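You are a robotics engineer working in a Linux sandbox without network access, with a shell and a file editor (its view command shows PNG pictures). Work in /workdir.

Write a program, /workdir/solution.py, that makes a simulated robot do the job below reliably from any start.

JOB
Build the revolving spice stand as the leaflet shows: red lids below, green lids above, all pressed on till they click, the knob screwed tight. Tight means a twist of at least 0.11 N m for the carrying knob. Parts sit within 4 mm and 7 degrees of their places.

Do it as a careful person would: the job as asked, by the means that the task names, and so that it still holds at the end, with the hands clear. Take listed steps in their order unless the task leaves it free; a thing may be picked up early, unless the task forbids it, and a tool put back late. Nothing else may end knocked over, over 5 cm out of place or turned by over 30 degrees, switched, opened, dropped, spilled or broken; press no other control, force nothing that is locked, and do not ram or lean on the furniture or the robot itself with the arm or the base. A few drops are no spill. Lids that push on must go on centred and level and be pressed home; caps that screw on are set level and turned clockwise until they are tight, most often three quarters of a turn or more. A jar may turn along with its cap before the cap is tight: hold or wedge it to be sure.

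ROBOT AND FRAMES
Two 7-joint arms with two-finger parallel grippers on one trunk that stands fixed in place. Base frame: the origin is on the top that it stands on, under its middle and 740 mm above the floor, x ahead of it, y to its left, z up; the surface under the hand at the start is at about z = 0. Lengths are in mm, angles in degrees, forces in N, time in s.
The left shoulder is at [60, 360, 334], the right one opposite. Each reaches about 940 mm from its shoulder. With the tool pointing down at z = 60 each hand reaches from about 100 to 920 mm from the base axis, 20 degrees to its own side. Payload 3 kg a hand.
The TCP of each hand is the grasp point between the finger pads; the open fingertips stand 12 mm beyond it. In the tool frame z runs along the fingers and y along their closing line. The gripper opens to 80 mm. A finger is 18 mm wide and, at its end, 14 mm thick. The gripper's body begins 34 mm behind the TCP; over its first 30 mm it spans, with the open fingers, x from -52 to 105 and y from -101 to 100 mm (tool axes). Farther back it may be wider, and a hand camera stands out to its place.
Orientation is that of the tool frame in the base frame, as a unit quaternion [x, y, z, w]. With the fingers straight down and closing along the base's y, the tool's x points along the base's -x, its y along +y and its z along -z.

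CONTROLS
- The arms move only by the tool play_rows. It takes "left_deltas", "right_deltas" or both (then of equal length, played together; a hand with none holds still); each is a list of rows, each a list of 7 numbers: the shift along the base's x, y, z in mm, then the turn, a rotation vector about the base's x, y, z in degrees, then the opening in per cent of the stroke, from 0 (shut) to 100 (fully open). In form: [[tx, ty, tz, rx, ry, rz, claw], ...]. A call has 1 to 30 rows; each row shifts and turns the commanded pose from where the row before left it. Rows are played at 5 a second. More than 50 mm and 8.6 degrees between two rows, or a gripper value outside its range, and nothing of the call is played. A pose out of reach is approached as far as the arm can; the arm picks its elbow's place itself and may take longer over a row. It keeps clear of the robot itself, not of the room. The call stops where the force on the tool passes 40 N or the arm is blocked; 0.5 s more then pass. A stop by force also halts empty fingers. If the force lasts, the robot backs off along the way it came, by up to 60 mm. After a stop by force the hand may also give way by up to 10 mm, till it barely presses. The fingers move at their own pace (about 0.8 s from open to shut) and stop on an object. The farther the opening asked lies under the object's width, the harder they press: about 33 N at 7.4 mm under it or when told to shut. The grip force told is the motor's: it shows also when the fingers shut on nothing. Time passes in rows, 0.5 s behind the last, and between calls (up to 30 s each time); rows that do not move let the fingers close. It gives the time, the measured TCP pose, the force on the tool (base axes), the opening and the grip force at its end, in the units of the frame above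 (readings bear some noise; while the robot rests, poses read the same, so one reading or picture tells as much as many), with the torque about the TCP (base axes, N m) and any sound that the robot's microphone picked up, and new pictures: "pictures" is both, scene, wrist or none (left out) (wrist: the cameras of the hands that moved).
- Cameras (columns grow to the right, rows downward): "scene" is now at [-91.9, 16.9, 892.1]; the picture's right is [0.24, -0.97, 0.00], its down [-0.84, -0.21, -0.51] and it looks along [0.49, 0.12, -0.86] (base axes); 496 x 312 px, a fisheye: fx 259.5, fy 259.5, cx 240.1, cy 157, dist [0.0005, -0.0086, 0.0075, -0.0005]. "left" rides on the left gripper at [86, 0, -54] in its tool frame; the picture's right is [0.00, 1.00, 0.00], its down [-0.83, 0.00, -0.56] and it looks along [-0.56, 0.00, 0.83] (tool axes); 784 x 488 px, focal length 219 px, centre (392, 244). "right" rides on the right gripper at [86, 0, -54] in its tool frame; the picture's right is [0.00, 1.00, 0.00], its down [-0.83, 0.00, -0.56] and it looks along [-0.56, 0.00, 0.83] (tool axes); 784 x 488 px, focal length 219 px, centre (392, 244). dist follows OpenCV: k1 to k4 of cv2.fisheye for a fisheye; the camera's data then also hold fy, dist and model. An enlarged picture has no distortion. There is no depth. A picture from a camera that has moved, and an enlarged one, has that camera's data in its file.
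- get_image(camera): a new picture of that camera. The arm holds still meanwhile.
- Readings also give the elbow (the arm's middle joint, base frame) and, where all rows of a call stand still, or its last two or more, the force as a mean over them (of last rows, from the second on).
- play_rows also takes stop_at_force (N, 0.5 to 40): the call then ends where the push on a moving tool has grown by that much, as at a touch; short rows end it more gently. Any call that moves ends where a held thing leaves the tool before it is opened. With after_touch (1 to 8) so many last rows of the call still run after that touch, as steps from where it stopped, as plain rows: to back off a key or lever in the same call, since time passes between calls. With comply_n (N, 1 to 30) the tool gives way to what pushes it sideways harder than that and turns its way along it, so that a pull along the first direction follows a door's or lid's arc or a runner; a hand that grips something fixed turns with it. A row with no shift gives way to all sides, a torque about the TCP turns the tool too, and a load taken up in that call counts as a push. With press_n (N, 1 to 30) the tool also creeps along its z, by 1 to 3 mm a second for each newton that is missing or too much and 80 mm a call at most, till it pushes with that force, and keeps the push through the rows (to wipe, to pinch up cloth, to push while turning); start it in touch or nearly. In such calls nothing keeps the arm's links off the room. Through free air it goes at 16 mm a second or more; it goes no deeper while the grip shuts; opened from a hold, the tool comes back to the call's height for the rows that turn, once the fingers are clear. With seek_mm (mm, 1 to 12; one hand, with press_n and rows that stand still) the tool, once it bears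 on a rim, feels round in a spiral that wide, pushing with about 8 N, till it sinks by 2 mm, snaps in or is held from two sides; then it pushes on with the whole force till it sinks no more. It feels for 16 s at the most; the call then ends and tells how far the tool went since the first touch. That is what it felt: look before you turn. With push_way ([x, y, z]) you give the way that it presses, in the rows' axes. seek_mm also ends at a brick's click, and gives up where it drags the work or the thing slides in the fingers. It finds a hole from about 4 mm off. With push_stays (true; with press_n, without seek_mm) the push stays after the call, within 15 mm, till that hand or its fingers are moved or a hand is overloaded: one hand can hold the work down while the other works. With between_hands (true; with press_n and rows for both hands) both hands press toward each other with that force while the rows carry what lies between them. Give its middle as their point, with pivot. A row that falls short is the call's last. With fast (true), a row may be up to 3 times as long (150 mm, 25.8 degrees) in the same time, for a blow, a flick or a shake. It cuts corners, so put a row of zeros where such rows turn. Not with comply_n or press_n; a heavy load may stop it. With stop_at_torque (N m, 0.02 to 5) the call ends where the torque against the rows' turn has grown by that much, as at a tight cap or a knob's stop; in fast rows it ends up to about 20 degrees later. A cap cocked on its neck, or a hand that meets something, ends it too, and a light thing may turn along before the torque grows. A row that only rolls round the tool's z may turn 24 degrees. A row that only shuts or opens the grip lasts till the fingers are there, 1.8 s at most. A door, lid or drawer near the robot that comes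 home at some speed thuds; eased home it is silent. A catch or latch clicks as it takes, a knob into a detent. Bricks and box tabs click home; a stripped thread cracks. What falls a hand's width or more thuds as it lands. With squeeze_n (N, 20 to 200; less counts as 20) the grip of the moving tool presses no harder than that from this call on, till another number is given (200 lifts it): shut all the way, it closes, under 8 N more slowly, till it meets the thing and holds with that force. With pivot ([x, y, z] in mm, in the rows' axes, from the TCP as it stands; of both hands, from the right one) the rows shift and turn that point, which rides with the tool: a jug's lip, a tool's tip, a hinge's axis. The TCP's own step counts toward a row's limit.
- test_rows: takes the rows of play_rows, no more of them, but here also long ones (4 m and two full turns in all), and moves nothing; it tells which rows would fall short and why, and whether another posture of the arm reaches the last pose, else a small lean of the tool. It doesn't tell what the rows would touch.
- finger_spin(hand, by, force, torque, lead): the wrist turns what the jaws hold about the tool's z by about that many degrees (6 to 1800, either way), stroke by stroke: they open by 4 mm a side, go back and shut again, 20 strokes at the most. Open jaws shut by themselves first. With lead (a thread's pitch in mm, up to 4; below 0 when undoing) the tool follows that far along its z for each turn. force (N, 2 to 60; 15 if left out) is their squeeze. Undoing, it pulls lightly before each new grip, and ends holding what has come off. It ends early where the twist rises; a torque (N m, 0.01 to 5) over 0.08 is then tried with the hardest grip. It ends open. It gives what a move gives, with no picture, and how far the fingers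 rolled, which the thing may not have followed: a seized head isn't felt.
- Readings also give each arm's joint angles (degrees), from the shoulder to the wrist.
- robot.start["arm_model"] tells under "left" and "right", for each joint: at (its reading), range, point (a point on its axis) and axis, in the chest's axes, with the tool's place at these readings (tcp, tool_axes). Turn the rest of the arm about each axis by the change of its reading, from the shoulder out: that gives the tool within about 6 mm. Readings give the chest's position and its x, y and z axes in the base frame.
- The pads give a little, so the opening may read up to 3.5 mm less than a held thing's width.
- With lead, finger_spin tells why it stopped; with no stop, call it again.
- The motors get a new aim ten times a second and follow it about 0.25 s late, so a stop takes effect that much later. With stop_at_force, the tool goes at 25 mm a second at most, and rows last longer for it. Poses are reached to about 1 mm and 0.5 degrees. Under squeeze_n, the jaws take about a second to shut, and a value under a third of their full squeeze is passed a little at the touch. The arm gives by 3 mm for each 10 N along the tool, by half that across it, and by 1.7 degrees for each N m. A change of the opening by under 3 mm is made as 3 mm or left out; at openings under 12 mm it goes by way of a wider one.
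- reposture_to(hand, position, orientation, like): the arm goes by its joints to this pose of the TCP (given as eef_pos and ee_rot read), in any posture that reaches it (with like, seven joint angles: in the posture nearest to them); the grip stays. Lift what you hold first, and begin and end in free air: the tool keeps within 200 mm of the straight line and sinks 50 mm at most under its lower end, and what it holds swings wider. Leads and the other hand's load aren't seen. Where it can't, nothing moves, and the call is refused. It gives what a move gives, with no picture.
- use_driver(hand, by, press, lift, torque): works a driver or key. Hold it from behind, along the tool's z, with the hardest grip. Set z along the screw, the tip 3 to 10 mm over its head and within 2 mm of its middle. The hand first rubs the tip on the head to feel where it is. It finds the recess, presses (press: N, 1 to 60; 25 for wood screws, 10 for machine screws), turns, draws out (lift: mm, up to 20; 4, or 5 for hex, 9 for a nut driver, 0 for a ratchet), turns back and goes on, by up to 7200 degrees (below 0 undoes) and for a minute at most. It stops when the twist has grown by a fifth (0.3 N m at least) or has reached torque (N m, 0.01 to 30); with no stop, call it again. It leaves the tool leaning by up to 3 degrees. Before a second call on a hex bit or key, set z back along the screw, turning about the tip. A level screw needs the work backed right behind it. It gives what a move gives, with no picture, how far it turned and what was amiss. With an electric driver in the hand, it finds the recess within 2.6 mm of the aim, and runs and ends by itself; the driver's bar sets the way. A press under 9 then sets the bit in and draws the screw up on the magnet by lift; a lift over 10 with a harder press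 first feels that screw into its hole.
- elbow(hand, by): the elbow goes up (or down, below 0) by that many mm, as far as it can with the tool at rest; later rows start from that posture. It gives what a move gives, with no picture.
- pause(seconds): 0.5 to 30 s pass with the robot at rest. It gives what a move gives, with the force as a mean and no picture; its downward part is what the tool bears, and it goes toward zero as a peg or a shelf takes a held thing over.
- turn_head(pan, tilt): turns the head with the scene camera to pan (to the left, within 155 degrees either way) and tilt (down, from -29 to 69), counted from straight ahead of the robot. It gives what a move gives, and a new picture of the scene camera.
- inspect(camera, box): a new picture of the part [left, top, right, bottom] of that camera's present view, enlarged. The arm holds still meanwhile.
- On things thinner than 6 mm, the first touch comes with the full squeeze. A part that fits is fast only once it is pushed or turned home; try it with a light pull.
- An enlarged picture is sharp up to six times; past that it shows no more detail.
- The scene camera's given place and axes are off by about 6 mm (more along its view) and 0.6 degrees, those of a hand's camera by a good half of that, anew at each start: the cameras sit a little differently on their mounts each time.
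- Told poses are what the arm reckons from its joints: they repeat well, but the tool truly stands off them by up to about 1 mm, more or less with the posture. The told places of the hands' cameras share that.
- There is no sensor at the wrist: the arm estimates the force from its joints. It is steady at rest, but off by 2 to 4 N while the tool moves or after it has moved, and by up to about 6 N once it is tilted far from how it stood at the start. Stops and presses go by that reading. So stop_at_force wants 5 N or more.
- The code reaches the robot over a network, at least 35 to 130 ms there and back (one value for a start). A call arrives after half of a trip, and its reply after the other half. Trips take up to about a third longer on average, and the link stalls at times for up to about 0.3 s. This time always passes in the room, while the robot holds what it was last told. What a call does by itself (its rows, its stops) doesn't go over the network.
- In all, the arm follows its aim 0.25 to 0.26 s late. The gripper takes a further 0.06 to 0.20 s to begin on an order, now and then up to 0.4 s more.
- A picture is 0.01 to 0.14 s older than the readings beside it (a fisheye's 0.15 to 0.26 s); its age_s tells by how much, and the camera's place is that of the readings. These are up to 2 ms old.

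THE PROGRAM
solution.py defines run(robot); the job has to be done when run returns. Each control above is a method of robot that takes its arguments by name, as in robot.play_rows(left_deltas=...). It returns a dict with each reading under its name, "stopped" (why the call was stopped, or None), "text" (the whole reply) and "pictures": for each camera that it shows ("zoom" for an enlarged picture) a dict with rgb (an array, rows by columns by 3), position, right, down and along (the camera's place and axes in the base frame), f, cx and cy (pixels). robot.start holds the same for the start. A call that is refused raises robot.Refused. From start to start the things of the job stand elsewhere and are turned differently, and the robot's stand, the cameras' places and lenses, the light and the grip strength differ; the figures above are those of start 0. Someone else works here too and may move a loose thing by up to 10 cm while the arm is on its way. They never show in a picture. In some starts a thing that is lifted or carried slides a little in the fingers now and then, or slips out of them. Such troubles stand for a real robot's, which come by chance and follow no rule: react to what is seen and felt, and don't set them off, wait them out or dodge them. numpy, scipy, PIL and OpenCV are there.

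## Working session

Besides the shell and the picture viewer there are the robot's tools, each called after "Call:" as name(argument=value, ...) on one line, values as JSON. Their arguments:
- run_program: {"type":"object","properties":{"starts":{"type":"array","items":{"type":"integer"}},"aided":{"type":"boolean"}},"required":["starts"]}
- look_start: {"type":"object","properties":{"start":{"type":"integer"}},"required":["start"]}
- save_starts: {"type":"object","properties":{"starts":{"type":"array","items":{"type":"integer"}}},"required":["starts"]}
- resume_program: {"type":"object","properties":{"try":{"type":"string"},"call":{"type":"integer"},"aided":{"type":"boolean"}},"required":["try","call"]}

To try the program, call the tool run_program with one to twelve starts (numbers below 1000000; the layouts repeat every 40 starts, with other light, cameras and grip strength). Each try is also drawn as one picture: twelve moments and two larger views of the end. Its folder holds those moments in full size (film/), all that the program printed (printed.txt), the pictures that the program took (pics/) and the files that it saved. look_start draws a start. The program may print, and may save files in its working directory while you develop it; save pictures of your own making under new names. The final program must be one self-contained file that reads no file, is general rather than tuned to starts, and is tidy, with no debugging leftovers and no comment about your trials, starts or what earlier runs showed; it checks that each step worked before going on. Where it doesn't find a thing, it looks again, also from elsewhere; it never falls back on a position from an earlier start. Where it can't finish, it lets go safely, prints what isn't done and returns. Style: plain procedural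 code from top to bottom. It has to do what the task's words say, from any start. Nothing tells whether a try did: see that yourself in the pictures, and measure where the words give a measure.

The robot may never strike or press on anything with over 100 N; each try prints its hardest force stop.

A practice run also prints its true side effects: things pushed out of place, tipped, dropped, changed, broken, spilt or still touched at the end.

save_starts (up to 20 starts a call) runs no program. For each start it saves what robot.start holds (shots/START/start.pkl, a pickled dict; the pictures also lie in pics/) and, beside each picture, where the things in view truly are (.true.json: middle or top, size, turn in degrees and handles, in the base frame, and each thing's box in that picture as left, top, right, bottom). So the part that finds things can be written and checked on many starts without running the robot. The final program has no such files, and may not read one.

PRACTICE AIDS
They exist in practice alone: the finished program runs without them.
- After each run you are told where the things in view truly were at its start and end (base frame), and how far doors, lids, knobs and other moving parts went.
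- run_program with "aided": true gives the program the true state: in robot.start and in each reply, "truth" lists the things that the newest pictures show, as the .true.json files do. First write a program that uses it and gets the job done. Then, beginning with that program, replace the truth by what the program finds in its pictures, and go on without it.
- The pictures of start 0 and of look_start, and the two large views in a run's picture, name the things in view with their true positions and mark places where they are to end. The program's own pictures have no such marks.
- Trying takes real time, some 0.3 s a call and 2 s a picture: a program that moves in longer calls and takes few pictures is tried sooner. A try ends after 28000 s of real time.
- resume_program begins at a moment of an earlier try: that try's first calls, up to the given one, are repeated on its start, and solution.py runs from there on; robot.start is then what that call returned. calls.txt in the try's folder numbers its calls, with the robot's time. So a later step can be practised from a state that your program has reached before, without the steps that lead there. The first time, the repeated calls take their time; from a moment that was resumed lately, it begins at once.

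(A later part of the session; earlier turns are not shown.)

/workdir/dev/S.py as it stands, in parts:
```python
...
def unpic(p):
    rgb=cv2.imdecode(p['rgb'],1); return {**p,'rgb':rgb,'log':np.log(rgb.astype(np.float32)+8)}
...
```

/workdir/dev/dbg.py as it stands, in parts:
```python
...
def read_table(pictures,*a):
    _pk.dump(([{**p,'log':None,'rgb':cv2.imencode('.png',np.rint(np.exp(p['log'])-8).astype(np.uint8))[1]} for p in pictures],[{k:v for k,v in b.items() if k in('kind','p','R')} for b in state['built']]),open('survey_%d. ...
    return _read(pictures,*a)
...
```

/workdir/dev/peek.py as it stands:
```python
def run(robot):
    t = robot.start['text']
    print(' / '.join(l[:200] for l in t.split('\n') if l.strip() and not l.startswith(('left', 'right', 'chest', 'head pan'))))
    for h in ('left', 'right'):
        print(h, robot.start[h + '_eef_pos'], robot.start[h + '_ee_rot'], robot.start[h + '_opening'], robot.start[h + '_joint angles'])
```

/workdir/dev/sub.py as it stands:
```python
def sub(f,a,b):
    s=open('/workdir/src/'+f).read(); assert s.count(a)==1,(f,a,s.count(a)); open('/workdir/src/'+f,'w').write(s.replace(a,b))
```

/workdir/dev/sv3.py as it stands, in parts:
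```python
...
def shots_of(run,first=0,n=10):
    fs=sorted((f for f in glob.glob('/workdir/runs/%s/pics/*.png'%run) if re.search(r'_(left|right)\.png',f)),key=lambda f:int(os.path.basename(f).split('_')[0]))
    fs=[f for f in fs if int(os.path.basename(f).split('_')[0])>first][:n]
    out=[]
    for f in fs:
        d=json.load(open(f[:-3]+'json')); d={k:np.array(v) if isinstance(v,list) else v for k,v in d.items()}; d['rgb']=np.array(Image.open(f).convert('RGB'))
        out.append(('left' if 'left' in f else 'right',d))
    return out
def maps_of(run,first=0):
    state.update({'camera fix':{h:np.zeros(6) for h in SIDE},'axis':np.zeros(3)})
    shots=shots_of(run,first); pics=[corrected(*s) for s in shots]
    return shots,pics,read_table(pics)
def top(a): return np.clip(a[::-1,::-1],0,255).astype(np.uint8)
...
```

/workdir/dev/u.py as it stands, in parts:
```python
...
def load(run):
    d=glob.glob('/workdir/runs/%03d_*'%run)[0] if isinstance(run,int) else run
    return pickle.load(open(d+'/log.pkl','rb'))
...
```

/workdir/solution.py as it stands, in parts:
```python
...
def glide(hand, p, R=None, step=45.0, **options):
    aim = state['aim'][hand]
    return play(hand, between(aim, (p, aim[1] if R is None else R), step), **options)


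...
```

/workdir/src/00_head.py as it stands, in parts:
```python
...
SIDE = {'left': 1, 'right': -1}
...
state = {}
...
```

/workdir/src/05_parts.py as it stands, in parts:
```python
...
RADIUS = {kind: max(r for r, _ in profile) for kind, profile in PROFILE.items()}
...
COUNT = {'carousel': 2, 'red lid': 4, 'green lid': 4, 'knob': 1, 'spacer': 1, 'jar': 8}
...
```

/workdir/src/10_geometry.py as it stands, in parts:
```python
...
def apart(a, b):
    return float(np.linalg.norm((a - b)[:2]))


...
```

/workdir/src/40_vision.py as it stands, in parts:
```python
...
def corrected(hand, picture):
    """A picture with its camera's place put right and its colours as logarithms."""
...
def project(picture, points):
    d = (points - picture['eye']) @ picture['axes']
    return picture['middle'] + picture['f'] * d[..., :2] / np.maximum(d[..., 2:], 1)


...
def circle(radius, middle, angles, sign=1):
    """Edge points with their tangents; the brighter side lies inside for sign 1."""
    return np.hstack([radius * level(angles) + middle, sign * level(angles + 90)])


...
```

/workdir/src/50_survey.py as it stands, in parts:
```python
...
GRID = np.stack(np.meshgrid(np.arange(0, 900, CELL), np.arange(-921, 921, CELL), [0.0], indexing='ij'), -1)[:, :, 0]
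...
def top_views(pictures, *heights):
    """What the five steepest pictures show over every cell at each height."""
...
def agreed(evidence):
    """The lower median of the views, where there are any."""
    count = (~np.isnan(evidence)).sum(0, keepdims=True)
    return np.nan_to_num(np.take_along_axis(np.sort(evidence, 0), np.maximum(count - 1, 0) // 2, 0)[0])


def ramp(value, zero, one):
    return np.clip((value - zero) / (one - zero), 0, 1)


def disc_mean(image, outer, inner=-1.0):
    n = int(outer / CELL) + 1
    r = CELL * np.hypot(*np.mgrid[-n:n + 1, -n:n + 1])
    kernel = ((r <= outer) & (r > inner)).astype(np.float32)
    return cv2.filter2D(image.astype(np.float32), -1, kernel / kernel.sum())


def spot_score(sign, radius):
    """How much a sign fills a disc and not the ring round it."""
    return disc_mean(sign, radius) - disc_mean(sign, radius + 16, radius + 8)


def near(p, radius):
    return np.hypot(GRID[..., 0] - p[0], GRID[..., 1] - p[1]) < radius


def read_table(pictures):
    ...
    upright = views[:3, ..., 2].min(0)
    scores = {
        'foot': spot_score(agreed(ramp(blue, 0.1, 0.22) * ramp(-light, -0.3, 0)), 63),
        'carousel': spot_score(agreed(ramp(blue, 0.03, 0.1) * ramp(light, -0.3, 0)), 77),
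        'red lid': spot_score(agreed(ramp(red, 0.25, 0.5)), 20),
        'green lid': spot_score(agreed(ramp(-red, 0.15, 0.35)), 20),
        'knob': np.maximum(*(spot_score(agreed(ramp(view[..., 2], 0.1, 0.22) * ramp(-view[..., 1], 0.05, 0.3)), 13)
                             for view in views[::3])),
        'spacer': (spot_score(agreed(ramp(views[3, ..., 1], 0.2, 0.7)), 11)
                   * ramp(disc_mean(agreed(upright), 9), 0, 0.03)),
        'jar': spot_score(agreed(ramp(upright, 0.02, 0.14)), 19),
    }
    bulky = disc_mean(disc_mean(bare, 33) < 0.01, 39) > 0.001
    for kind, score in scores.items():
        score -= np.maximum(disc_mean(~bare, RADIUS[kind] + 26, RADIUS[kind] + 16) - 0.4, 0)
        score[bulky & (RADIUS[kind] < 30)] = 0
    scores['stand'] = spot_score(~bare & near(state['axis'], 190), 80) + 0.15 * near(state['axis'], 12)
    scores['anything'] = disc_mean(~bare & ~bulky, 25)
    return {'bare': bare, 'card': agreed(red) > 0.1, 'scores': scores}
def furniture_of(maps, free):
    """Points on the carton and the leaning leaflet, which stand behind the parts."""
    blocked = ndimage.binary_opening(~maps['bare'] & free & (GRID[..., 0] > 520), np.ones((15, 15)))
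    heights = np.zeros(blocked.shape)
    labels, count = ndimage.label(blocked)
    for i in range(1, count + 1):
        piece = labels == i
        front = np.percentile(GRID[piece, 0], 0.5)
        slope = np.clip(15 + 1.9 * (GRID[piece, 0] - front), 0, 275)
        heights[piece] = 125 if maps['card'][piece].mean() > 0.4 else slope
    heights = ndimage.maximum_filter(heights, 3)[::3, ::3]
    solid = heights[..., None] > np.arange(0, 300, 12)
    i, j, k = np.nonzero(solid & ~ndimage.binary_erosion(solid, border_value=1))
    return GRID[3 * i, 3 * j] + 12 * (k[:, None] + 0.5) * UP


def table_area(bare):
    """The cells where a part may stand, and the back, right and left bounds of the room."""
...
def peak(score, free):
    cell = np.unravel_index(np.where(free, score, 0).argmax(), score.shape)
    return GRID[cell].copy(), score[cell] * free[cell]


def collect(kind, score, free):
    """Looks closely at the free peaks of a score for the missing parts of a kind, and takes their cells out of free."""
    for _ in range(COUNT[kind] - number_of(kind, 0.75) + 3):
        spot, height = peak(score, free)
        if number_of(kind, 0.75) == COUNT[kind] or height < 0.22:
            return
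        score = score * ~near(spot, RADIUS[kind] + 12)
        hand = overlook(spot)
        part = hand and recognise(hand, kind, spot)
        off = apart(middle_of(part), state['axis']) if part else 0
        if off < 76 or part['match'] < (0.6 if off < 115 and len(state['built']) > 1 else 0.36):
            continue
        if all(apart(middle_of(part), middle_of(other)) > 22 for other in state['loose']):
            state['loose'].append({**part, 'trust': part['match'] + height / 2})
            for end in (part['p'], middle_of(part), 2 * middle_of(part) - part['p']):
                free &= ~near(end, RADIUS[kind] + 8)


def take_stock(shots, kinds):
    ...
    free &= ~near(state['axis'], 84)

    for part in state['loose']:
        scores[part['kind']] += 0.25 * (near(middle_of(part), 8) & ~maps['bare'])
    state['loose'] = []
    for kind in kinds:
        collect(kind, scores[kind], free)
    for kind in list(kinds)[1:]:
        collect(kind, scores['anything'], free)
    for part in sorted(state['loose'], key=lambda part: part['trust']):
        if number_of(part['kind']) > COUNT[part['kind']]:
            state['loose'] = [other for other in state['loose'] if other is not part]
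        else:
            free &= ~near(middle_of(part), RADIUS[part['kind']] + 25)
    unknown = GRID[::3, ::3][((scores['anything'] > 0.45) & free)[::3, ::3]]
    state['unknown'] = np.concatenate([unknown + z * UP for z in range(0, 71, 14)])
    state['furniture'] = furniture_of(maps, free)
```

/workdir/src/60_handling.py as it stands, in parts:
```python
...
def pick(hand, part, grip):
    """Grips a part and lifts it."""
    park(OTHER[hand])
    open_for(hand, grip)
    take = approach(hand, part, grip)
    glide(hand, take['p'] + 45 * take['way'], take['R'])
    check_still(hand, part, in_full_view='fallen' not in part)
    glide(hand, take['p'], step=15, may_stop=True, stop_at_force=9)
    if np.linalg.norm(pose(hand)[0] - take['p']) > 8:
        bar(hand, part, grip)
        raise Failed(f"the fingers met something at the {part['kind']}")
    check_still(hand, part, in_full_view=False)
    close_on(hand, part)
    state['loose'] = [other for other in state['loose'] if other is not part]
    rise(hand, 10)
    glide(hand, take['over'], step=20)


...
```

```bash
cd /workdir/dev && cat > sv5.py <<'E'
from sv3 import *
def truth_spacer(n):
    T={30:(237,66),31:(91,-28),32:(174,93),33:(167,170),34:(218,32)}
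    if n in T: return np.array([*T[n],0.])
    for f in glob.glob('/workdir/shots/%d/pics/*.true.json'%n):
        for t in json.load(open(f))['things']:
            if 'spacer' in t['name']: return np.array([*t['centre'][:2],0.])
    for f in glob.glob('/workdir/runs/*_start%d/first.pkl'%n):
        for p in pickle.load(open(f,'rb'))[0]['loose']:
            if p['kind']=='spacer': return p['p']*[1,1,0]
def all_surveys():
    seen=set(); state.update({'camera fix':{h:np.zeros(6) for h in SIDE},'axis':np.zeros(3)})
    for d in sorted(glob.glob('/workdir/runs/0*_start*'),reverse=True):
        run=os.path.basename(d); n=int(run.split('start')[1])
        if n in seen: continue
        if os.path.exists(d+'/survey_1.pkl'):
            pics=[unpic(p) for p in pickle.load(open(d+'/survey_1.pkl','rb'))[0]]
        elif run>'064' and len(shots_of(run))==10: pics=[corrected(*s) for s in shots_of(run)]
        else: continue
        seen.add(n); yield run,n,pics
if __name__=='__main__':
    out={}
    for run,n,pics in all_surveys():
        t=truth_spacer(n%40)
        if t is None: print(run,'no truth'); continue
        m=read_table(pics); views=top_views(pics,7,35,60,70); free,w=table_area(m['bare'])
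        s=m['scores']['spacer']; c=near(t,10)
        ring=near(t,10)&~near(t,5); out_=near(t,24)&~near(t,16)
        f=lambda im:'%.2f/%.2f'%(np.median(im[ring]),np.median(im[out_]))
        print(run,t[:2],'score %.2f other %.2f'%(s[c].max(),(s*free*~near(t,30)).max()),'red',f(agreed(views[3,...,0])),'light',f(agreed(views[3,...,1])),'blue',f(agreed(views[3,...,2])),'gate %.3f'%disc_mean(agreed(views[:3,...,2].min(0)),9)[near(t,3)].mean(),flush=True)
        out[run]=(t,views.astype(np.float16),m['bare'],free)
        pickle.dump(out.pop(run),open('/workdir/tmp/v_%d.pkl'%n,'wb'))
E
time python3 sv5.py
```

```text
064_start34 [218.  32.] score 0.23 other 0.35 red -0.11/-0.02 light 0.29/-0.00 blue 0.18/0.02 gate 0.052
064_start33 [167. 170.] score 0.43 other 0.21 red -0.09/0.01 light 0.43/-0.13 blue 0.20/-0.01 gate 0.041
064_start32 [174.  93.] score 0.55 other 0.40 red -0.09/-0.01 light 0.53/-0.01 blue 0.20/0.00 gate 0.042
064_start31 [ 91. -28.] score 0.20 other 0.43 red -0.08/-0.02 light 0.35/-0.21 blue 0.14/0.00 gate 0.030
064_start30 [237.  66.] score 0.31 other 0.27 red -0.09/-0.02 light 0.21/-0.00 blue 0.13/0.01 gate 0.047
063_start26 [ 240.51 -120.45] score 0.58 other 0.26 red -0.09/-0.01 light 0.59/0.00 blue 0.21/0.01 gate 0.103
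063_start23 [403.93 224.07] score 0.48 other 0.21 red -0.08/-0.01 light 0.53/-0.00 blue 0.21/0.01 gate 0.056
063_start22 [339.51 -93.01] score 0.46 other 0.23 red -0.09/-0.01 light 0.55/-0.01 blue 0.20/0.01 gate 0.085
063_start21 [329.86 -51.27] score 0.48 other 0.26 red -0.09/-0.01 light 0.55/-0.03 blue 0.20/0.00 gate 0.077
059_start24 [566.54  30.6 ] score 0.57 other 0.31 red -0.09/-0.00 light 0.57/-0.02 blue 0.20/0.01 gate 0.111
059_start20 [ 293.34 -162.14] score 0.45 other 0.38 red -0.08/-0.00 light 0.55/-0.01 blue 0.19/0.00 gate 0.106
036_start9 [  90. -151.] score 0.58 other 0.32 red -0.08/-0.00 light 0.58/0.04 blue 0.19/-0.01 gate 0.053
036_start8 [ 116. -151.] score 0.59 other 0.20 red -0.08/0.00 light 0.65/0.05 blue 0.18/-0.01 gate 0.049
036_start7 [541. 188.] score 0.57 other 0.29 red -0.09/-0.01 light 0.56/-0.02 blue 0.20/0.01 gate 0.119
036_start6 [ 252. -334.] score 0.48 other 0.53 red -0.09/-0.00 light 0.52/-0.04 blue 0.21/0.01 gate 0.123
036_start3 no truth
036_start12 [469. -49.] score 0.54 other 0.53 red -0.09/-0.00 light 0.58/0.02 blue 0.21/0.01 gate 0.106
036_start11 [541.  34.] score 0.60 other 0.37 red -0.09/-0.00 light 0.58/0.00 blue 0.21/0.01 gate 0.114
036_start10 [ 188. -193.] score 0.62 other 0.27 red -0.10/-0.00 light 0.62/0.03 blue 0.23/0.00 gate 0.089
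036_start1 [502. -22.] score 0.58 other 0.22 red -0.08/-0.00 light 0.58/0.02 blue 0.18/0.01 gate 0.094
036_start0 [390. 408.] score 0.57 other 0.19 red -0.09/-0.01 light 0.57/-0.04 blue 0.20/0.02 gate 0.052
033_start5 [ 205. -166.] score 0.65 other 0.49 red -0.10/-0.00 light 0.62/0.04 blue 0.23/0.00 gate 0.067
033_start4 [213.  53.] score 0.49 other 0.23 red -0.08/-0.00 light 0.59/-0.05 blue 0.20/0.00 gate 0.051
033_start2 [553. 401.] score 0.47 other 0.31 red -0.09/-0.00 light 0.55/0.01 blue 0.19/0.01 gate 0.064
030_start13 [ 146. -138.] score 0.47 other 0.30 red -0.08/-0.00 light 0.33/0.04 blue 0.15/-0.01 gate 0.064
real	0m46.804s
user	0m45.507s
sys	0m3.881s
```

```bash
cd /workdir/dev && cat > sv6.py <<'E'
from S import *
cands={
 'old':lambda r,l,b:ramp(l,0.2,0.7),
 'a':lambda r,l,b:ramp(l,0.05,0.3)*ramp(b,0.05,0.13),
 'b':lambda r,l,b:ramp(l,0.1,0.45)*ramp(b,0.04,0.14),
 'c':lambda r,l,b:ramp(l+2*b,0.3,0.8),
 'd':lambda r,l,b:ramp(l,0.1,0.4),
}
res={k:[] for k in cands}
for f in sorted(glob.glob('/workdir/tmp/v_*.pkl')):
    t,views,bare,free=pickle.load(open(f,'rb')); views=views.astype(np.float32)
    bulky = disc_mean(disc_mean(bare, 33) < 0.01, 39) > 0.001
    gate=ramp(disc_mean(agreed(views[:3,...,2].min(0)),9),0,0.03); pen=np.maximum(disc_mean(~bare,38,28)-0.4,0)
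    for k,c in cands.items():
        s=spot_score(agreed(c(*np.moveaxis(views[3],-1,0))),11)*gate-pen; s[bulky]=0
        true=s[near(t,10)].max(); s=s*~near(t,24); rank=0
        while peak(s,free)[1]>true: s=s*~near(peak(s,free)[0],24); rank+=1
        res[k].append((true,rank))
for k,v in res.items():
    v=np.array(v); print(k,'true',np.sort(v[:,0])[:6],'median %.2f'%np.median(v[:,0]),'ranks',np.sort(v[:,1])[-8:])
E
time python3 sv6.py
```

```text
old true [0.2  0.23 0.31 0.43 0.45 0.46] median 0.52 ranks [ 0.  0.  0.  0.  0.  1.  3. 10.]
a true [0.55 0.69 0.72 0.74 0.76 0.79] median 0.84 ranks [0. 0. 0. 0. 0. 0. 0. 2.]
b true [0.44 0.48 0.56 0.68 0.72 0.74] median 0.80 ranks [0. 0. 0. 0. 0. 0. 2. 3.]
c true [0.48 0.5  0.62 0.72 0.74 0.76] median 0.81 ranks [0. 0. 0. 0. 0. 0. 4. 6.]
d true [0.48 0.6  0.62 0.72 0.74 0.77] median 0.81 ranks [0. 0. 0. 0. 0. 0. 1. 3.]
real	0m4.976s
user	0m5.004s
sys	0m0.159s
```

```bash
cd /workdir/dev && python3 - <<'E'
from sub import sub
sub('50_survey.py',"""        'spacer': (spot_score(agreed(ramp(views[3, ..., 1], 0.2, 0.7)), 11)
""","""        'spacer': (spot_score(agreed(ramp(views[3, ..., 1], 0.05, 0.3) * ramp(views[3, ..., 2], 0.05, 0.13)), 11)
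""")
E
cat sub.py; cat > sv7.py <<'E'
from sv5 import *
for run,n,pics in all_surveys():
    m=read_table(pics); free,w=table_area(m['bare']); out=''
    spot,h=peak(m['scores']['foot'],free); free&=~near(spot,84); out+=' foot %.2f'%h
    for kind in COUNT:
        s=m['scores'][kind].copy(); hs=[]
        for i in range(COUNT[kind]+1):
            p,h=peak(s,free); hs.append((h,p)); s=s*~near(p,RADIUS[kind]+12)
            if i<COUNT[kind]: free&=~near(p,RADIUS[kind]+8)
        out+=' | %s %.2f>%.2f'%(kind[:3],hs[-2][0],hs[-1][0])
        if kind=='spacer': out+=' (%d %d)(%d %d)'%(*hs[-2][1][:2],*hs[-1][1][:2])
    print('%2d'%n,out,flush=True)
E
python3 sv7.py
```

```text
def sub(f,a,b):
    s=open('/workdir/src/'+f).read(); assert s.count(a)==1,(f,a,s.count(a)); open('/workdir/src/'+f,'w').write(s.replace(a,b))
34  foot 1.00 | car 0.96>0.37 | red 0.92>0.00 | gre 0.96>0.03 | kno 0.66>0.56 | spa 0.62>0.60 (648 -306)(609 12) | jar 0.83>0.43
33  foot 1.00 | car 0.95>0.27 | red 0.88>0.00 | gre 0.99>0.00 | kno 0.71>0.70 | spa 0.88>0.62 (171 171)(615 219) | jar 0.62>0.32
32  foot 1.00 | car 0.96>0.36 | red 0.99>0.00 | gre 0.99>0.00 | kno 0.82>0.79 | spa 0.89>0.64 (174 96)(600 -585) | jar 0.88>0.32
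31  foot 1.00 | car 0.98>0.32 | red 0.99>0.00 | gre 0.99>0.00 | kno 0.82>0.76 | spa 0.72>0.68 (90 -27)(417 -498) | jar 0.76>0.40
30  foot 0.99 | car 0.96>0.31 | red 0.98>0.00 | gre 1.00>0.00 | kno 0.82>0.77 | spa 0.69>0.53 (234 66)(594 297) | jar 0.88>0.65
26  foot 1.00 | car 0.97>0.44 | red 0.99>0.00 | gre 0.97>0.02 | kno 0.83>0.77 | spa 0.86>0.66 (240 -120)(786 -234) | jar 0.89>0.56
23  foot 1.00 | car 0.93>0.28 | red 0.99>0.00 | gre 1.00>0.00 | kno 0.83>0.77 | spa 0.83>0.65 (405 225)(666 -123) | jar 0.64>0.32
22  foot 1.00 | car 0.95>0.31 | red 1.00>0.00 | gre 1.00>0.00 | kno 0.82>0.77 | spa 0.85>0.63 (336 -90)(300 -222) | jar 0.76>0.21
21  foot 1.00 | car 0.93>0.31 | red 1.00>0.00 | gre 0.97>0.00 | kno 0.75>0.69 | spa 0.79>0.66 (330 -51)(612 -144) | jar 0.67>0.20
24  foot 1.00 | car 0.98>0.30 | red 1.00>0.00 | gre 0.98>0.00 | kno 0.81>0.74 | spa 0.88>0.58 (567 30)(687 -297) | jar 0.81>0.57
20  foot 1.00 | car 0.98>0.34 | red 0.93>0.00 | gre 0.98>0.00 | kno 0.79>0.72 | spa 0.85>0.56 (291 -159)(582 -384) | jar 0.81>0.55
 9  foot 1.00 | car 0.95>0.35 | red 0.96>0.00 | gre 1.00>0.00 | kno 0.75>0.69 | spa 0.89>0.70 (87 -153)(636 -411) | jar 0.84>0.65
 8  foot 1.00 | car 0.94>0.41 | red 1.00>0.00 | gre 1.00>0.00 | kno 0.73>0.66 | spa 0.82>0.61 (114 -150)(618 -123) | jar 0.80>0.38
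 7  foot 1.00 | car 0.95>0.24 | red 1.00>0.00 | gre 1.00>0.00 | kno 0.78>0.73 | spa 0.90>0.64 (540 189)(597 225) | jar 0.78>0.35
 6  foot 1.00 | car 0.98>0.35 | red 0.97>0.00 | gre 0.99>0.00 | kno 0.80>0.78 | spa 0.80>0.66 (252 -333)(414 -519) | jar 0.92>0.56
 3  foot 1.00 | car 0.93>0.30 | red 0.98>0.00 | gre 0.99>0.00 | kno 0.79>0.75 | spa 0.86>0.66 (192 423)(576 -270) | jar 0.68>0.19
12  foot 1.00 | car 0.98>0.35 | red 1.00>0.00 | gre 1.00>0.00 | kno 0.80>0.67 | spa 0.86>0.60 (471 -48)(435 -459) | jar 0.90>0.41
11  foot 1.00 | car 0.97>0.36 | red 1.00>0.00 | gre 1.00>0.00 | kno 0.80>0.79 | spa 0.91>0.67 (540 36)(654 -357) | jar 0.96>0.50
10  foot 1.00 | car 0.97>0.35 | red 1.00>0.00 | gre 1.00>0.00 | kno 0.77>0.74 | spa 0.91>0.68 (189 -192)(507 -564) | jar 0.94>0.54
 1  foot 1.00 | car 0.97>0.36 | red 1.00>0.00 | gre 0.96>0.01 | kno 0.81>0.78 | spa 0.83>0.66 (501 -21)(585 -336) | jar 0.68>0.43
 0  foot 1.00 | car 0.94>0.35 | red 0.89>0.00 | gre 1.00>0.00 | kno 0.82>0.76 | spa 0.81>0.61 (390 408)(411 -465) | jar 0.85>0.41
 5  foot 1.00 | car 0.98>0.32 | red 1.00>0.00 | gre 0.99>0.00 | kno 0.81>0.73 | spa 0.86>0.69 (204 -165)(636 -363) | jar 0.88>0.47
 4  foot 1.00 | car 0.95>0.38 | red 0.92>0.00 | gre 0.99>0.00 | kno 0.81>0.79 | spa 0.76>0.53 (213 54)(612 126) | jar 0.80>0.36
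 2  foot 1.00 | car 0.93>0.32 | red 1.00>0.00 | gre 1.00>0.00 | kno 0.78>0.75 | spa 0.81>0.67 (552 399)(327 -390) | jar 0.66>0.61
13  foot 1.00 | car 0.86>0.42 | red 1.00>0.00 | gre 0.99>0.00 | kno 0.79>0.74 | spa 0.74>0.61 (147 -144)(441 -546) | jar 0.77>0.36
```

```bash
cd /workdir/dev && cat > sv6.py <<'E'
from S import *
res={}
for f in sorted(glob.glob('/workdir/tmp/v_*.pkl')):
    t,views,bare,free=pickle.load(open(f,'rb')); views=views.astype(np.float32)
    bulky = disc_mean(disc_mean(bare, 33) < 0.01, 39) > 0.001
    gate=ramp(disc_mean(agreed(views[:3,...,2].min(0)),9),0,0.03); pen=np.maximum(disc_mean(~bare,38,28)-0.4,0)
    r,l,b=np.moveaxis(views[3],-1,0)
    for k,sign in {'a':ramp(l,0.05,0.3)*ramp(b,0.05,0.13),'b':ramp(l,0.1,0.35)*ramp(b,0.07,0.15)}.items():
      for name,extra in {'none':0,'26-16':disc_mean(~bare,26,16),'30-18':disc_mean(~bare,30,18),'34-20':disc_mean(~bare,34,20)}.items():
        s=spot_score(agreed(sign),11)*gate-pen-extra; s[bulky]=0
        true=s[near(t,10)].max(); s=s*~near(t,24)
        res.setdefault((k,name),[]).append((true,true-peak(s,free)[1]))
for k,v in res.items():
    v=np.array(v); print(k,'true',np.sort(v[:,0])[:5],'median %.2f'%np.median(v[:,0]),'margin',np.sort(v[:,1])[:6])
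E
time python3 sv6.py
```

```text
('a', 'none') true [0.55 0.69 0.72 0.74 0.76] median 0.84 margin [-0.06  0.04  0.13  0.13  0.14  0.15]
('a', '26-16') true [0.55 0.69 0.72 0.74 0.76] median 0.84 margin [0.11 0.13 0.21 0.22 0.3  0.32]
('a', '30-18') true [0.55 0.69 0.72 0.74 0.76] median 0.84 margin [0.11 0.13 0.21 0.22 0.3  0.32]
('a', '34-20') true [0.55 0.69 0.72 0.74 0.76] median 0.84 margin [0.11 0.16 0.21 0.24 0.3  0.32]
('b', 'none') true [0.5  0.56 0.61 0.7  0.73] median 0.81 margin [-0.1  -0.09  0.07  0.09  0.17  0.18]
('b', '26-16') true [0.5  0.56 0.61 0.7  0.73] median 0.81 margin [-0.09  0.05  0.18  0.25  0.27  0.28]
('b', '30-18') true [0.5  0.56 0.61 0.7  0.73] median 0.81 margin [-0.09  0.05  0.18  0.27  0.28  0.3 ]
('b', '34-20') true [0.5  0.56 0.61 0.7  0.73] median 0.81 margin [-0.06  0.05  0.18  0.28  0.3   0.3 ]
real	0m7.702s
user	0m7.562s
sys	0m0.290s
```

```bash
cd /workdir/dev && python3 - <<'E'
from sub import sub
sub('50_survey.py',"""                   * ramp(disc_mean(agreed(upright), 9), 0, 0.03)),
""","""                   * ramp(disc_mean(agreed(upright), 9), 0, 0.03) - disc_mean(~bare, 30, 18)),
""")
sub('50_survey.py',"or height < 0.22:\n            return","or height < 0.08:\n            return")
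sub('50_survey.py',"""        if off < 76 or part['match'] < (0.6 if off < 115 and len(state['built']) > 1 else 0.36):
""","""        doubtful = height < 0.22 or (off < 115 and len(state['built']) > 1)
        if off < 76 or part['match'] < (0.6 if doubtful else 0.36):
""")
E
cd ..; grep -v 's \(play_rows\|test_rows\|inspect\|get_image\)$' runs/064_start32/calls.txt | cut -c1-150 | tail -32; echo; grep -v 's \(play_rows\|test_rows\|inspect\|get_image\)$' runs/064_start33/calls.txt | cut -c1-150 | tail -22
```

```text
1212 1667.3 s reposture_to
1216 1673.9 s reposture_to
1219 1680.0 s reposture_to
1238 1709.7 s reposture_to
1239 1712.5 s reposture_to
1250 1733.0 s reposture_to
1253 1738.5 s reposture_to
1255 1740.3 s reposture_to
1256 1743.5 s reposture_to
1265 1751.9 s reposture_to
1269 1754.8 s reposture_to
1276 1761.2 s reposture_to
1280 1765.5 s reposture_to
1284 1771.3 s reposture_to
1287 1778.2 s reposture_to
1299 1790.3 s reposture_to
1309 1806.3 s reposture_to
1310 1809.3 s reposture_to
1325 1831.1 s reposture_to
1333 1845.3 s reposture_to
1336 1851.2 s reposture_to
1348 1866.0 s reposture_to
1378 1959.7 s finger_spin
1379 1988.1 s finger_spin
1380 2016.3 s finger_spin
1381 2043.8 s finger_spin
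1382 2068.0 s finger_spin
1383 2080.4 s finger_spin
1389 2088.3 s reposture_to
1395 2090.2 s reposture_to
1396 2091.6 s reposture_to
1397 2094.4 s reposture_to

831 1035.2 s reposture_to
834 1042.4 s reposture_to
846 1054.7 s reposture_to
856 1069.2 s reposture_to
859 1074.7 s reposture_to
871 1088.0 s reposture_to
883 1101.8 s reposture_to
895 1116.2 s reposture_to
909 1129.8 s reposture_to
932 1152.8 s reposture_to
944 1165.7 s reposture_to
956 1179.7 s reposture_to
978 1214.9 s reposture_to
981 1221.5 s reposture_to
1003 1306.5 s finger_spin
1004 1336.6 s finger_spin
1005 1366.0 s finger_spin
1006 1395.6 s finger_spin
1007 1417.7 s finger_spin
1008 1430.4 s finger_spin
1014 1436.7 s reposture_to
1022 1442.6 s reposture_to
```

View /workdir/runs/064_start32/film.png

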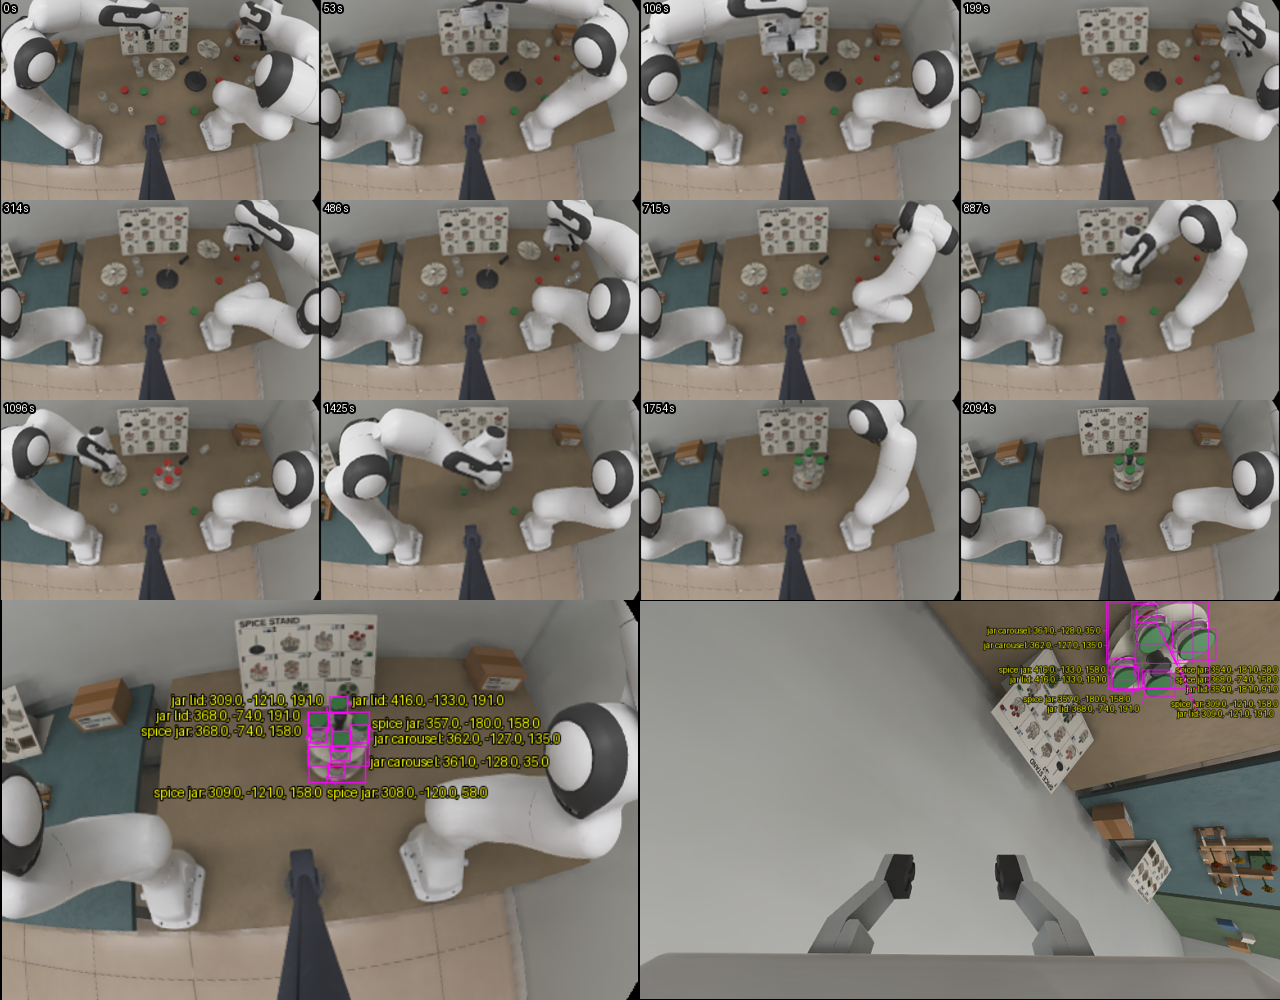

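```bash
cd /workdir && for r in 064_start32 064_start33; do echo $r; grep get_image runs/$r/calls.txt | awk '{ if ($1-p>40) printf "%s(%s) ", $1,$2; p=$1}'; echo; done; sed -n 1180,1216p runs/064_start32/calls.txt | awk '{printf "%s:%s:%s ",$1,$2,substr($4,1,4)}'; echo; ls runs/064_start32/pics/11[89]*png runs/064_start32/pics/120*png | xargs -n1 basename | tr '\n' ' '
```

```text
064_start32
201(271.9) 325(451.9) 524(740.6) 892(1228.1) 1186(1639.9) 1254(1738.6) 
064_start33
283(353.6) 407(494.1) 674(817.7) 
1180:1628.2:test 1181:1632.6:play 1182:1634.4:repo 1183:1634.5:test 1184:1638.5:play 1185:1639.8:repo 1186:1639.9:get_ 1187:1642.2:repo 1188:1644.5:repo 1189:1644.7:test 1190:1647.6:play 1191:1647.8:get_ 1192:1647.9:test 1193:1649.7:play 1194:1649.8:get_ 1195:1649.9:test 1196:1651.7:play 1197:1652.8:repo 1198:1652.9:get_ 1199:1653.0:test 1200:1654.7:play 1201:1655.9:repo 1202:1656.0:get_ 1203:1656.2:test 1204:1658.2:play 1205:1658.3:get_ 1206:1659.3:test 1207:1661.1:play 1208:1662.3:repo 1209:1662.4:insp 1210:1662.6:test 1211:1666.0:play 1212:1667.3:repo 1213:1667.4:insp 1214:1669.7:test 1215:1672.8:play 1216:1673.9:repo 
1181_zoom.png 1184_zoom.png 1186_zoom.png 1202_zoom.png 1205_zoom.png 1207_zoom.png 120_zoom.png 
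```

```bash
cd /workdir && sed -n 1150,1182p runs/064_start32/calls.txt | awk '{printf "%s:%s:%s ",$1,$2,substr($4,1,4)}'; echo; echo; sed -n 375,407p runs/064_start33/calls.txt | awk '{printf "%s:%s:%s ",$1,$2,substr($4,1,4)}'; echo; echo; sed -n 440,500p runs/064_start33/calls.txt | awk '{printf "%s:%s:%s ",$1,$2,substr($4,1,4)}'; echo;echo; sed -n 640,674p runs/064_start33/calls.txt | awk '{printf "%s:%s:%s ",$1,$2,substr($4,1,4)}'; echo;  grep get_image runs/064_start33/calls.txt | awk '{printf "%s ",$1}'
```

```text
1150:1586.2:repo 1151:1586.3:insp 1152:1586.7:insp 1153:1586.8:insp 1154:1588.2:play 1155:1590.0:play 1156:1591.2:play 1157:1592.4:play 1158:1593.7:play 1159:1593.8:insp 1160:1598.6:repo 1161:1601.6:repo 1162:1601.8:test 1163:1606.6:play 1164:1607.8:repo 1165:1607.8:insp 1166:1608.0:test 1167:1608.8:play 1168:1609.0:insp 1169:1611.4:play 1170:1611.5:insp 1171:1613.2:play 1172:1614.0:play 1173:1615.5:play 1174:1615.8:test 1175:1622.5:play 1176:1623.9:play 1177:1625.1:play 1178:1626.5:play 1179:1628.1:repo 1180:1628.2:test 1181:1632.6:play 1182:1634.4:repo 

375:454.3:insp 376:455.8:play 377:456.7:play 378:458.1:play 379:458.2:test 380:460.8:play 381:461.9:repo 382:461.9:insp 383:462.3:insp 384:462.4:insp 385:463.8:play 386:465.3:play 387:466.5:play 388:467.9:play 389:467.9:insp 390:468.3:test 391:473.4:play 392:475.8:repo 393:476.0:test 394:480.3:play 395:480.4:insp 396:480.5:test 397:481.3:play 398:481.4:insp 399:483.9:play 400:484.4:play 401:485.2:play 402:486.6:play 403:486.6:test 404:491.1:play 405:491.2:test 406:494.1:play 407:494.1:get_ 

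440:525.8:play 441:526.9:repo 442:526.9:insp 443:527.0:test 444:530.6:play 445:531.8:repo 446:531.9:insp 447:532.0:test 448:534.3:play 449:534.4:insp 450:534.5:test 451:537.6:play 452:539.7:repo 453:539.8:insp 454:539.9:test 455:542.5:play 456:543.5:repo 457:543.5:insp 458:543.7:test 459:548.2:play 460:549.6:repo 461:549.7:test 462:553.0:play 463:554.0:repo 464:554.1:insp 465:554.2:test 466:559.4:play 467:560.9:repo 468:561.0:insp 469:561.1:test 470:562.8:play 471:562.8:insp 472:564.2:test 473:566.6:play 474:566.6:insp 475:566.8:test 476:568.7:play 477:569.7:repo 478:569.8:insp 479:571.1:test 480:575.8:play 481:578.8:repo 482:578.8:insp 483:580.1:test 484:581.2:play 485:582.2:repo 486:582.3:insp 487:583.5:test 488:585.5:play 489:586.8:repo 490:586.8:insp 491:590.1:test 492:593.3:play 493:594.5:repo 494:594.7:test 495:599.0:play 496:599.1:insp 497:599.2:test 498:600.0:play 499:600.0:insp 500:602.4:play 

640:777.2:play 641:777.3:insp 642:778.8:play 643:779.5:play 644:780.9:play 645:781.0:test 646:785.5:play 647:787.2:repo 648:787.2:insp 649:787.5:insp 650:788.6:play 651:792.8:play 652:794.1:play 653:795.7:play 654:795.8:insp 655:796.4:test 656:800.7:play 657:802.5:repo 658:802.5:insp 659:802.7:test 660:803.5:play 661:803.5:insp 662:805.9:play 663:805.9:insp 664:807.6:play 665:808.4:play 666:809.8:play 667:809.9:test 668:811.8:play 669:813.2:play 670:814.5:play 671:815.8:repo 672:815.9:test 673:817.7:play 674:817.7:get_ 
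5 8 11 15 18 24 27 30 34 37 283 286 289 293 296 302 306 309 407 410 414 417 421 427 431 434 674 677 681 685 688 694 698 701 
```

```bash
cd /workdir && grep get_image runs/064_start32/calls.txt | awk '{printf "%s ",$1}' | tail -c 150; echo; sed -n 1222,1256p runs/064_start32/calls.txt | awk '{printf "%s:%s:%s ",$1,$2,substr($4,1,4)}'; cp dev/peek.py solution.py
```

```text
9 212 216 219 223 325 330 333 337 341 344 524 529 532 535 539 542 892 897 900 904 907 911 1186 1191 1194 1198 1202 1205 1254 1259 1262 1266 1270 1273 
1222:1681.2:play 1223:1681.3:insp 1224:1683.7:play 1225:1683.8:insp 1226:1685.5:play 1227:1686.4:play 1228:1687.8:play 1229:1688.0:test 1230:1694.5:play 1231:1694.6:insp 1232:1695.0:test 1233:1699.2:play 1234:1702.7:play 1235:1704.6:play 1236:1705.6:play 1237:1707.0:play 1238:1709.7:repo 1239:1712.5:repo 1240:1713.8:test 1241:1718.6:play 1242:1718.7:insp 1243:1720.8:play 1244:1722.8:play 1245:1723.8:play 1246:1724.8:play 1247:1726.2:play 1248:1726.3:test 1249:1731.6:play 1250:1733.0:repo 1251:1733.2:test 1252:1737.1:play 1253:1738.5:repo 1254:1738.6:get_ 1255:1740.3:repo 1256:1743.5:repo 
```

Call:
resume_program(try="064_start33", call=399, aided=true)

```text
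start 33: the program ran to its end; ended at 484 s after 0 calls; force stops 0; side effects: none; picture: runs/065_start33/film.png
truly, at the start (base frame, mm): spice stand foot middle [385.0, 23.0, 81.0], turned 2.0 degrees; jar carousel middle [486.0, 357.0, 15.0], turned -91.0 degrees; spice jar middle [334.0, 614.0, 34.0], turned 0.0 degrees; spice jar middle [344.0, 369.0, 34.0], turned -142.0 degrees; spice jar middle [419.0, 529.0, 34.0], turned 172.0 degrees; jar carousel middle [638.0, 25.0, 15.0], turned 63.0 degrees; spice jar middle [591.0, -325.0, 34.0], turned -159.0 degrees; spice jar middle [477.0, -161.0, 34.0], turned 15.0 degrees; spice jar middle [152.0, -58.0, 34.0], turned 140.0 degrees; spice jar middle [343.0, -352.0, 34.0], turned -177.0 degrees; spacer tube middle [167.0, 170.0, 35.0], turned -126.0 degrees; jar lid middle [432.0, 171.0, 9.0], turned 99.0 degrees; jar lid middle [173.0, 115.0, 9.0], turned 90.0 degrees; jar lid middle [336.0, 498.0, 9.0], turned -54.0 degrees; jar lid middle [587.0, -225.0, 9.0], turned -148.0 degrees; jar lid middle [438.0, -282.0, 9.0], turned -148.0 degrees
truly, at the end (base frame, mm): spice stand foot middle [385.0, 23.0, 81.0], turned 2.0 degrees; jar carousel middle [486.0, 357.0, 15.0], turned -91.0 degrees; spice jar middle [334.0, 614.0, 34.0], turned 0.0 degrees; spice jar middle [411.0, 71.0, 58.0], turned -171.0 degrees; spice jar middle [419.0, 529.0, 34.0], turned 172.0 degrees; jar carousel middle [384.0, 23.0, 35.0], turned 16.0 degrees; spice jar middle [337.0, 48.0, 58.0], turned 22.0 degrees; spice jar middle [432.0, -3.0, 58.0], turned 45.0 degrees; spice jar middle [152.0, -58.0, 34.0], turned 140.0 degrees; spice jar middle [358.0, -24.0, 58.0], turned -176.0 degrees;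 spacer tube middle [167.0, 170.0, 35.0], turned -126.0 degrees; jar lid middle [432.0, -3.0, 91.0], turned 115.0 degrees; jar lid middle [173.0, 115.0, 9.0], turned 90.0 degrees; jar lid middle [336.0, 498.0, 9.0], turned -54.0 degrees; jar lid middle [640.0, -205.0, 9.0], turned -148.0 degrees; jar lid middle [438.0, -282.0, 9.0], turned -148.0 degrees
t: 483.9 / stopped in row 3 (right hand): the force on the tool changed by as much as was asked; the commanded pose now lies on the row's line, as far along as the tool got
left [471.8, 359.8, 783.7] [0.371, 0.891, 0.1, 0.241] 61.4 [1.0, -25.2, -0.6, 85.3, -0.4, 89.7, -44.9]
right [640.7, -203.8, 24.5] [0.132, 0.991, -0.005, 0.003] 61.9 [11.2, 38.3, 3.7, 113.8, -6.0, 28.1, 34.5]
```

```bash
cd /workdir && ls runs/065_start33/film runs/065_start33/pics; python3 -c "
from PIL import Image
import glob
a=Image.open('runs/065_start33/film.png'); print(a.size)
a.crop((0,a.size[1]-400,1280,a.size[1])).save('tmp/a.png')"
```

```text
runs/065_start33/film:
00_0s.png
01_24s.png
02_49s.png
03_74s.png
04_100s.png
05_129s.png
06_163s.png
07_207s.png
08_258s.png
09_319s.png
10_395s.png
11_484s.png
(1280, 1000)ls: cannot access 'runs/065_start33/pics': No such file or directory
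```

View /workdir/tmp/a.png

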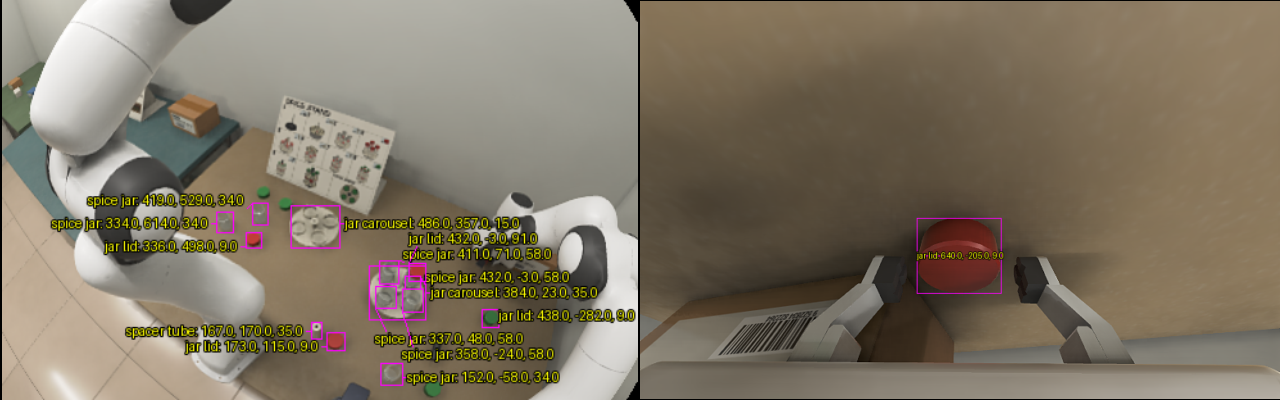

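```bash
cd /workdir/dev && cat > sv8.py <<'E'
from sv3 import *
run=sys.argv[1]; first=int(sys.argv[2]); x,y=map(float,sys.argv[3:5])
shots,pics,m=maps_of(run,first); free,w=table_area(m['bare']); print(w)
F=furniture_of(m,free); F=F[np.hypot(F[:,0]-x,F[:,1]-y)<260]; print(len(F),F.min(0),F.max(0))
a=top(np.dstack([m['bare']*200,m['card']*200,free*100])).copy()
for p in F: a[299-int(p[0]/3),613-int((p[1]+921)/3)]=255
i,j=299-int(x/3),613-int((y+921)/3); a[i-1:i+2,j-1:j+2]=0
a=cv2.resize(a[:160,max(j-80,0):max(j-80,0)+160],(480,480),interpolation=0)
order=np.argsort([apart(p['eye'],np.array([x,y,0])) for p in pics])[:3]; crops=[]
for k in order:
    im=shots[k][1]['rgb'].copy(); im=cv2.resize(im,None,fx=3,fy=3); im=np.clip(im*1.5,0,255).astype(np.uint8)
    for u,v in project(pics[k],F[F[:,2]<10])*3: cv2.circle(im,(int(u),int(v)),1,(255,0,255),-1)
    u,v=(project(pics[k],np.array([x+60,y-40,0.]))*3).astype(int); im=cv2.copyMakeBorder(im,900,900,900,900,0)
    crops.append(im[v+660:v+1140,u+660:u+1140][::-1,::-1])
Image.fromarray(np.vstack([np.hstack([a,crops[0]]),np.hstack(crops[1:])])).save('/workdir/tmp/a.png')
E
ls ../runs/064_start33/pics | grep '_left.png' | sort -n | tr '\n' ' '; python3 sv8.py 064_start33 280 640 -205
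```

```text
000_left.png 006_left.png 009_left.png 012_left.png 017_left.png 020_left.png 320_left.png 324_left.png 327_left.png 331_left.png 334_left.png 451_left.png 454_left.png 458_left.png 461_left.png 465_left.png 727_left.png 730_left.png 735_left.png 739_left.png 742_left.png (np.float64(825.0), np.float64(-519.0), np.float64(937.0))
903 [ 657. -462.    6.] [ 819. -255.  126.]
```

View /workdir/tmp/a.png

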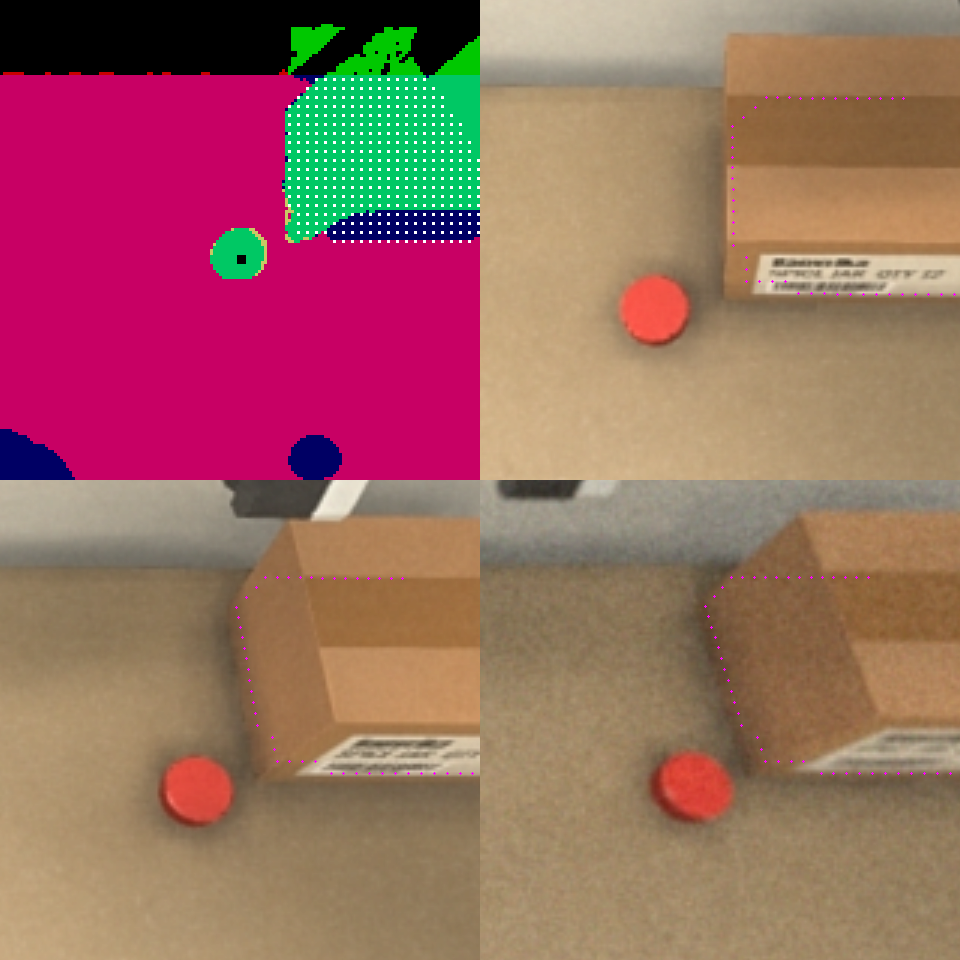

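```bash
cd /workdir/dev && python3 - <<'E'
from sub import sub
sub('50_survey.py',"""    blocked = ndimage.binary_opening(~maps['bare'] & free & (GRID[..., 0] > 520), np.ones((15, 15)))
""","""    taken = ~maps['bare'] & free & (GRID[..., 0] > 520)
    blocked = ndimage.binary_dilation(ndimage.binary_opening(taken, np.ones((15, 15))), iterations=6, mask=taken)
""")
sub('50_survey.py',"ndimage.maximum_filter(heights, 3)[::3, ::3]","ndimage.maximum_filter(heights, 5)[::3, ::3]")
sub('50_survey.py',"""    state['furniture'] = furniture_of(maps, free)
""","")
sub('50_survey.py',"""        collect(kind, scores['anything'], free)
""","""        collect(kind, scores['anything'], free)
    state['furniture'] = furniture_of(maps, free)
""")
sub('60_handling.py',"glide(hand, take['p'], step=15, may_stop=True, stop_at_force=9)","glide(hand, take['p'], step=3, may_stop=True, stop_at_force=9)")
E
tail -12 ../src/50_survey.py; python3 sv8.py 064_start33 280 640 -205; cd ..; cp dev/peek.py solution.py
```

```text
    for kind in kinds:
        collect(kind, scores[kind], free)
    for kind in list(kinds)[1:]:
        collect(kind, scores['anything'], free)
    state['furniture'] = furniture_of(maps, free)
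    for part in sorted(state['loose'], key=lambda part: part['trust']):
        if number_of(part['kind']) > COUNT[part['kind']]:
            state['loose'] = [other for other in state['loose'] if other is not part]
        else:
            free &= ~near(middle_of(part), RADIUS[part['kind']] + 25)
    unknown = GRID[::3, ::3][((scores['anything'] > 0.45) & free)[::3, ::3]]
    state['unknown'] = np.concatenate([unknown + z * UP for z in range(0, 71, 14)])
(np.float64(825.0), np.float64(-519.0), np.float64(937.0))
997 [ 657. -462.    6.] [ 828. -246.  126.]
```

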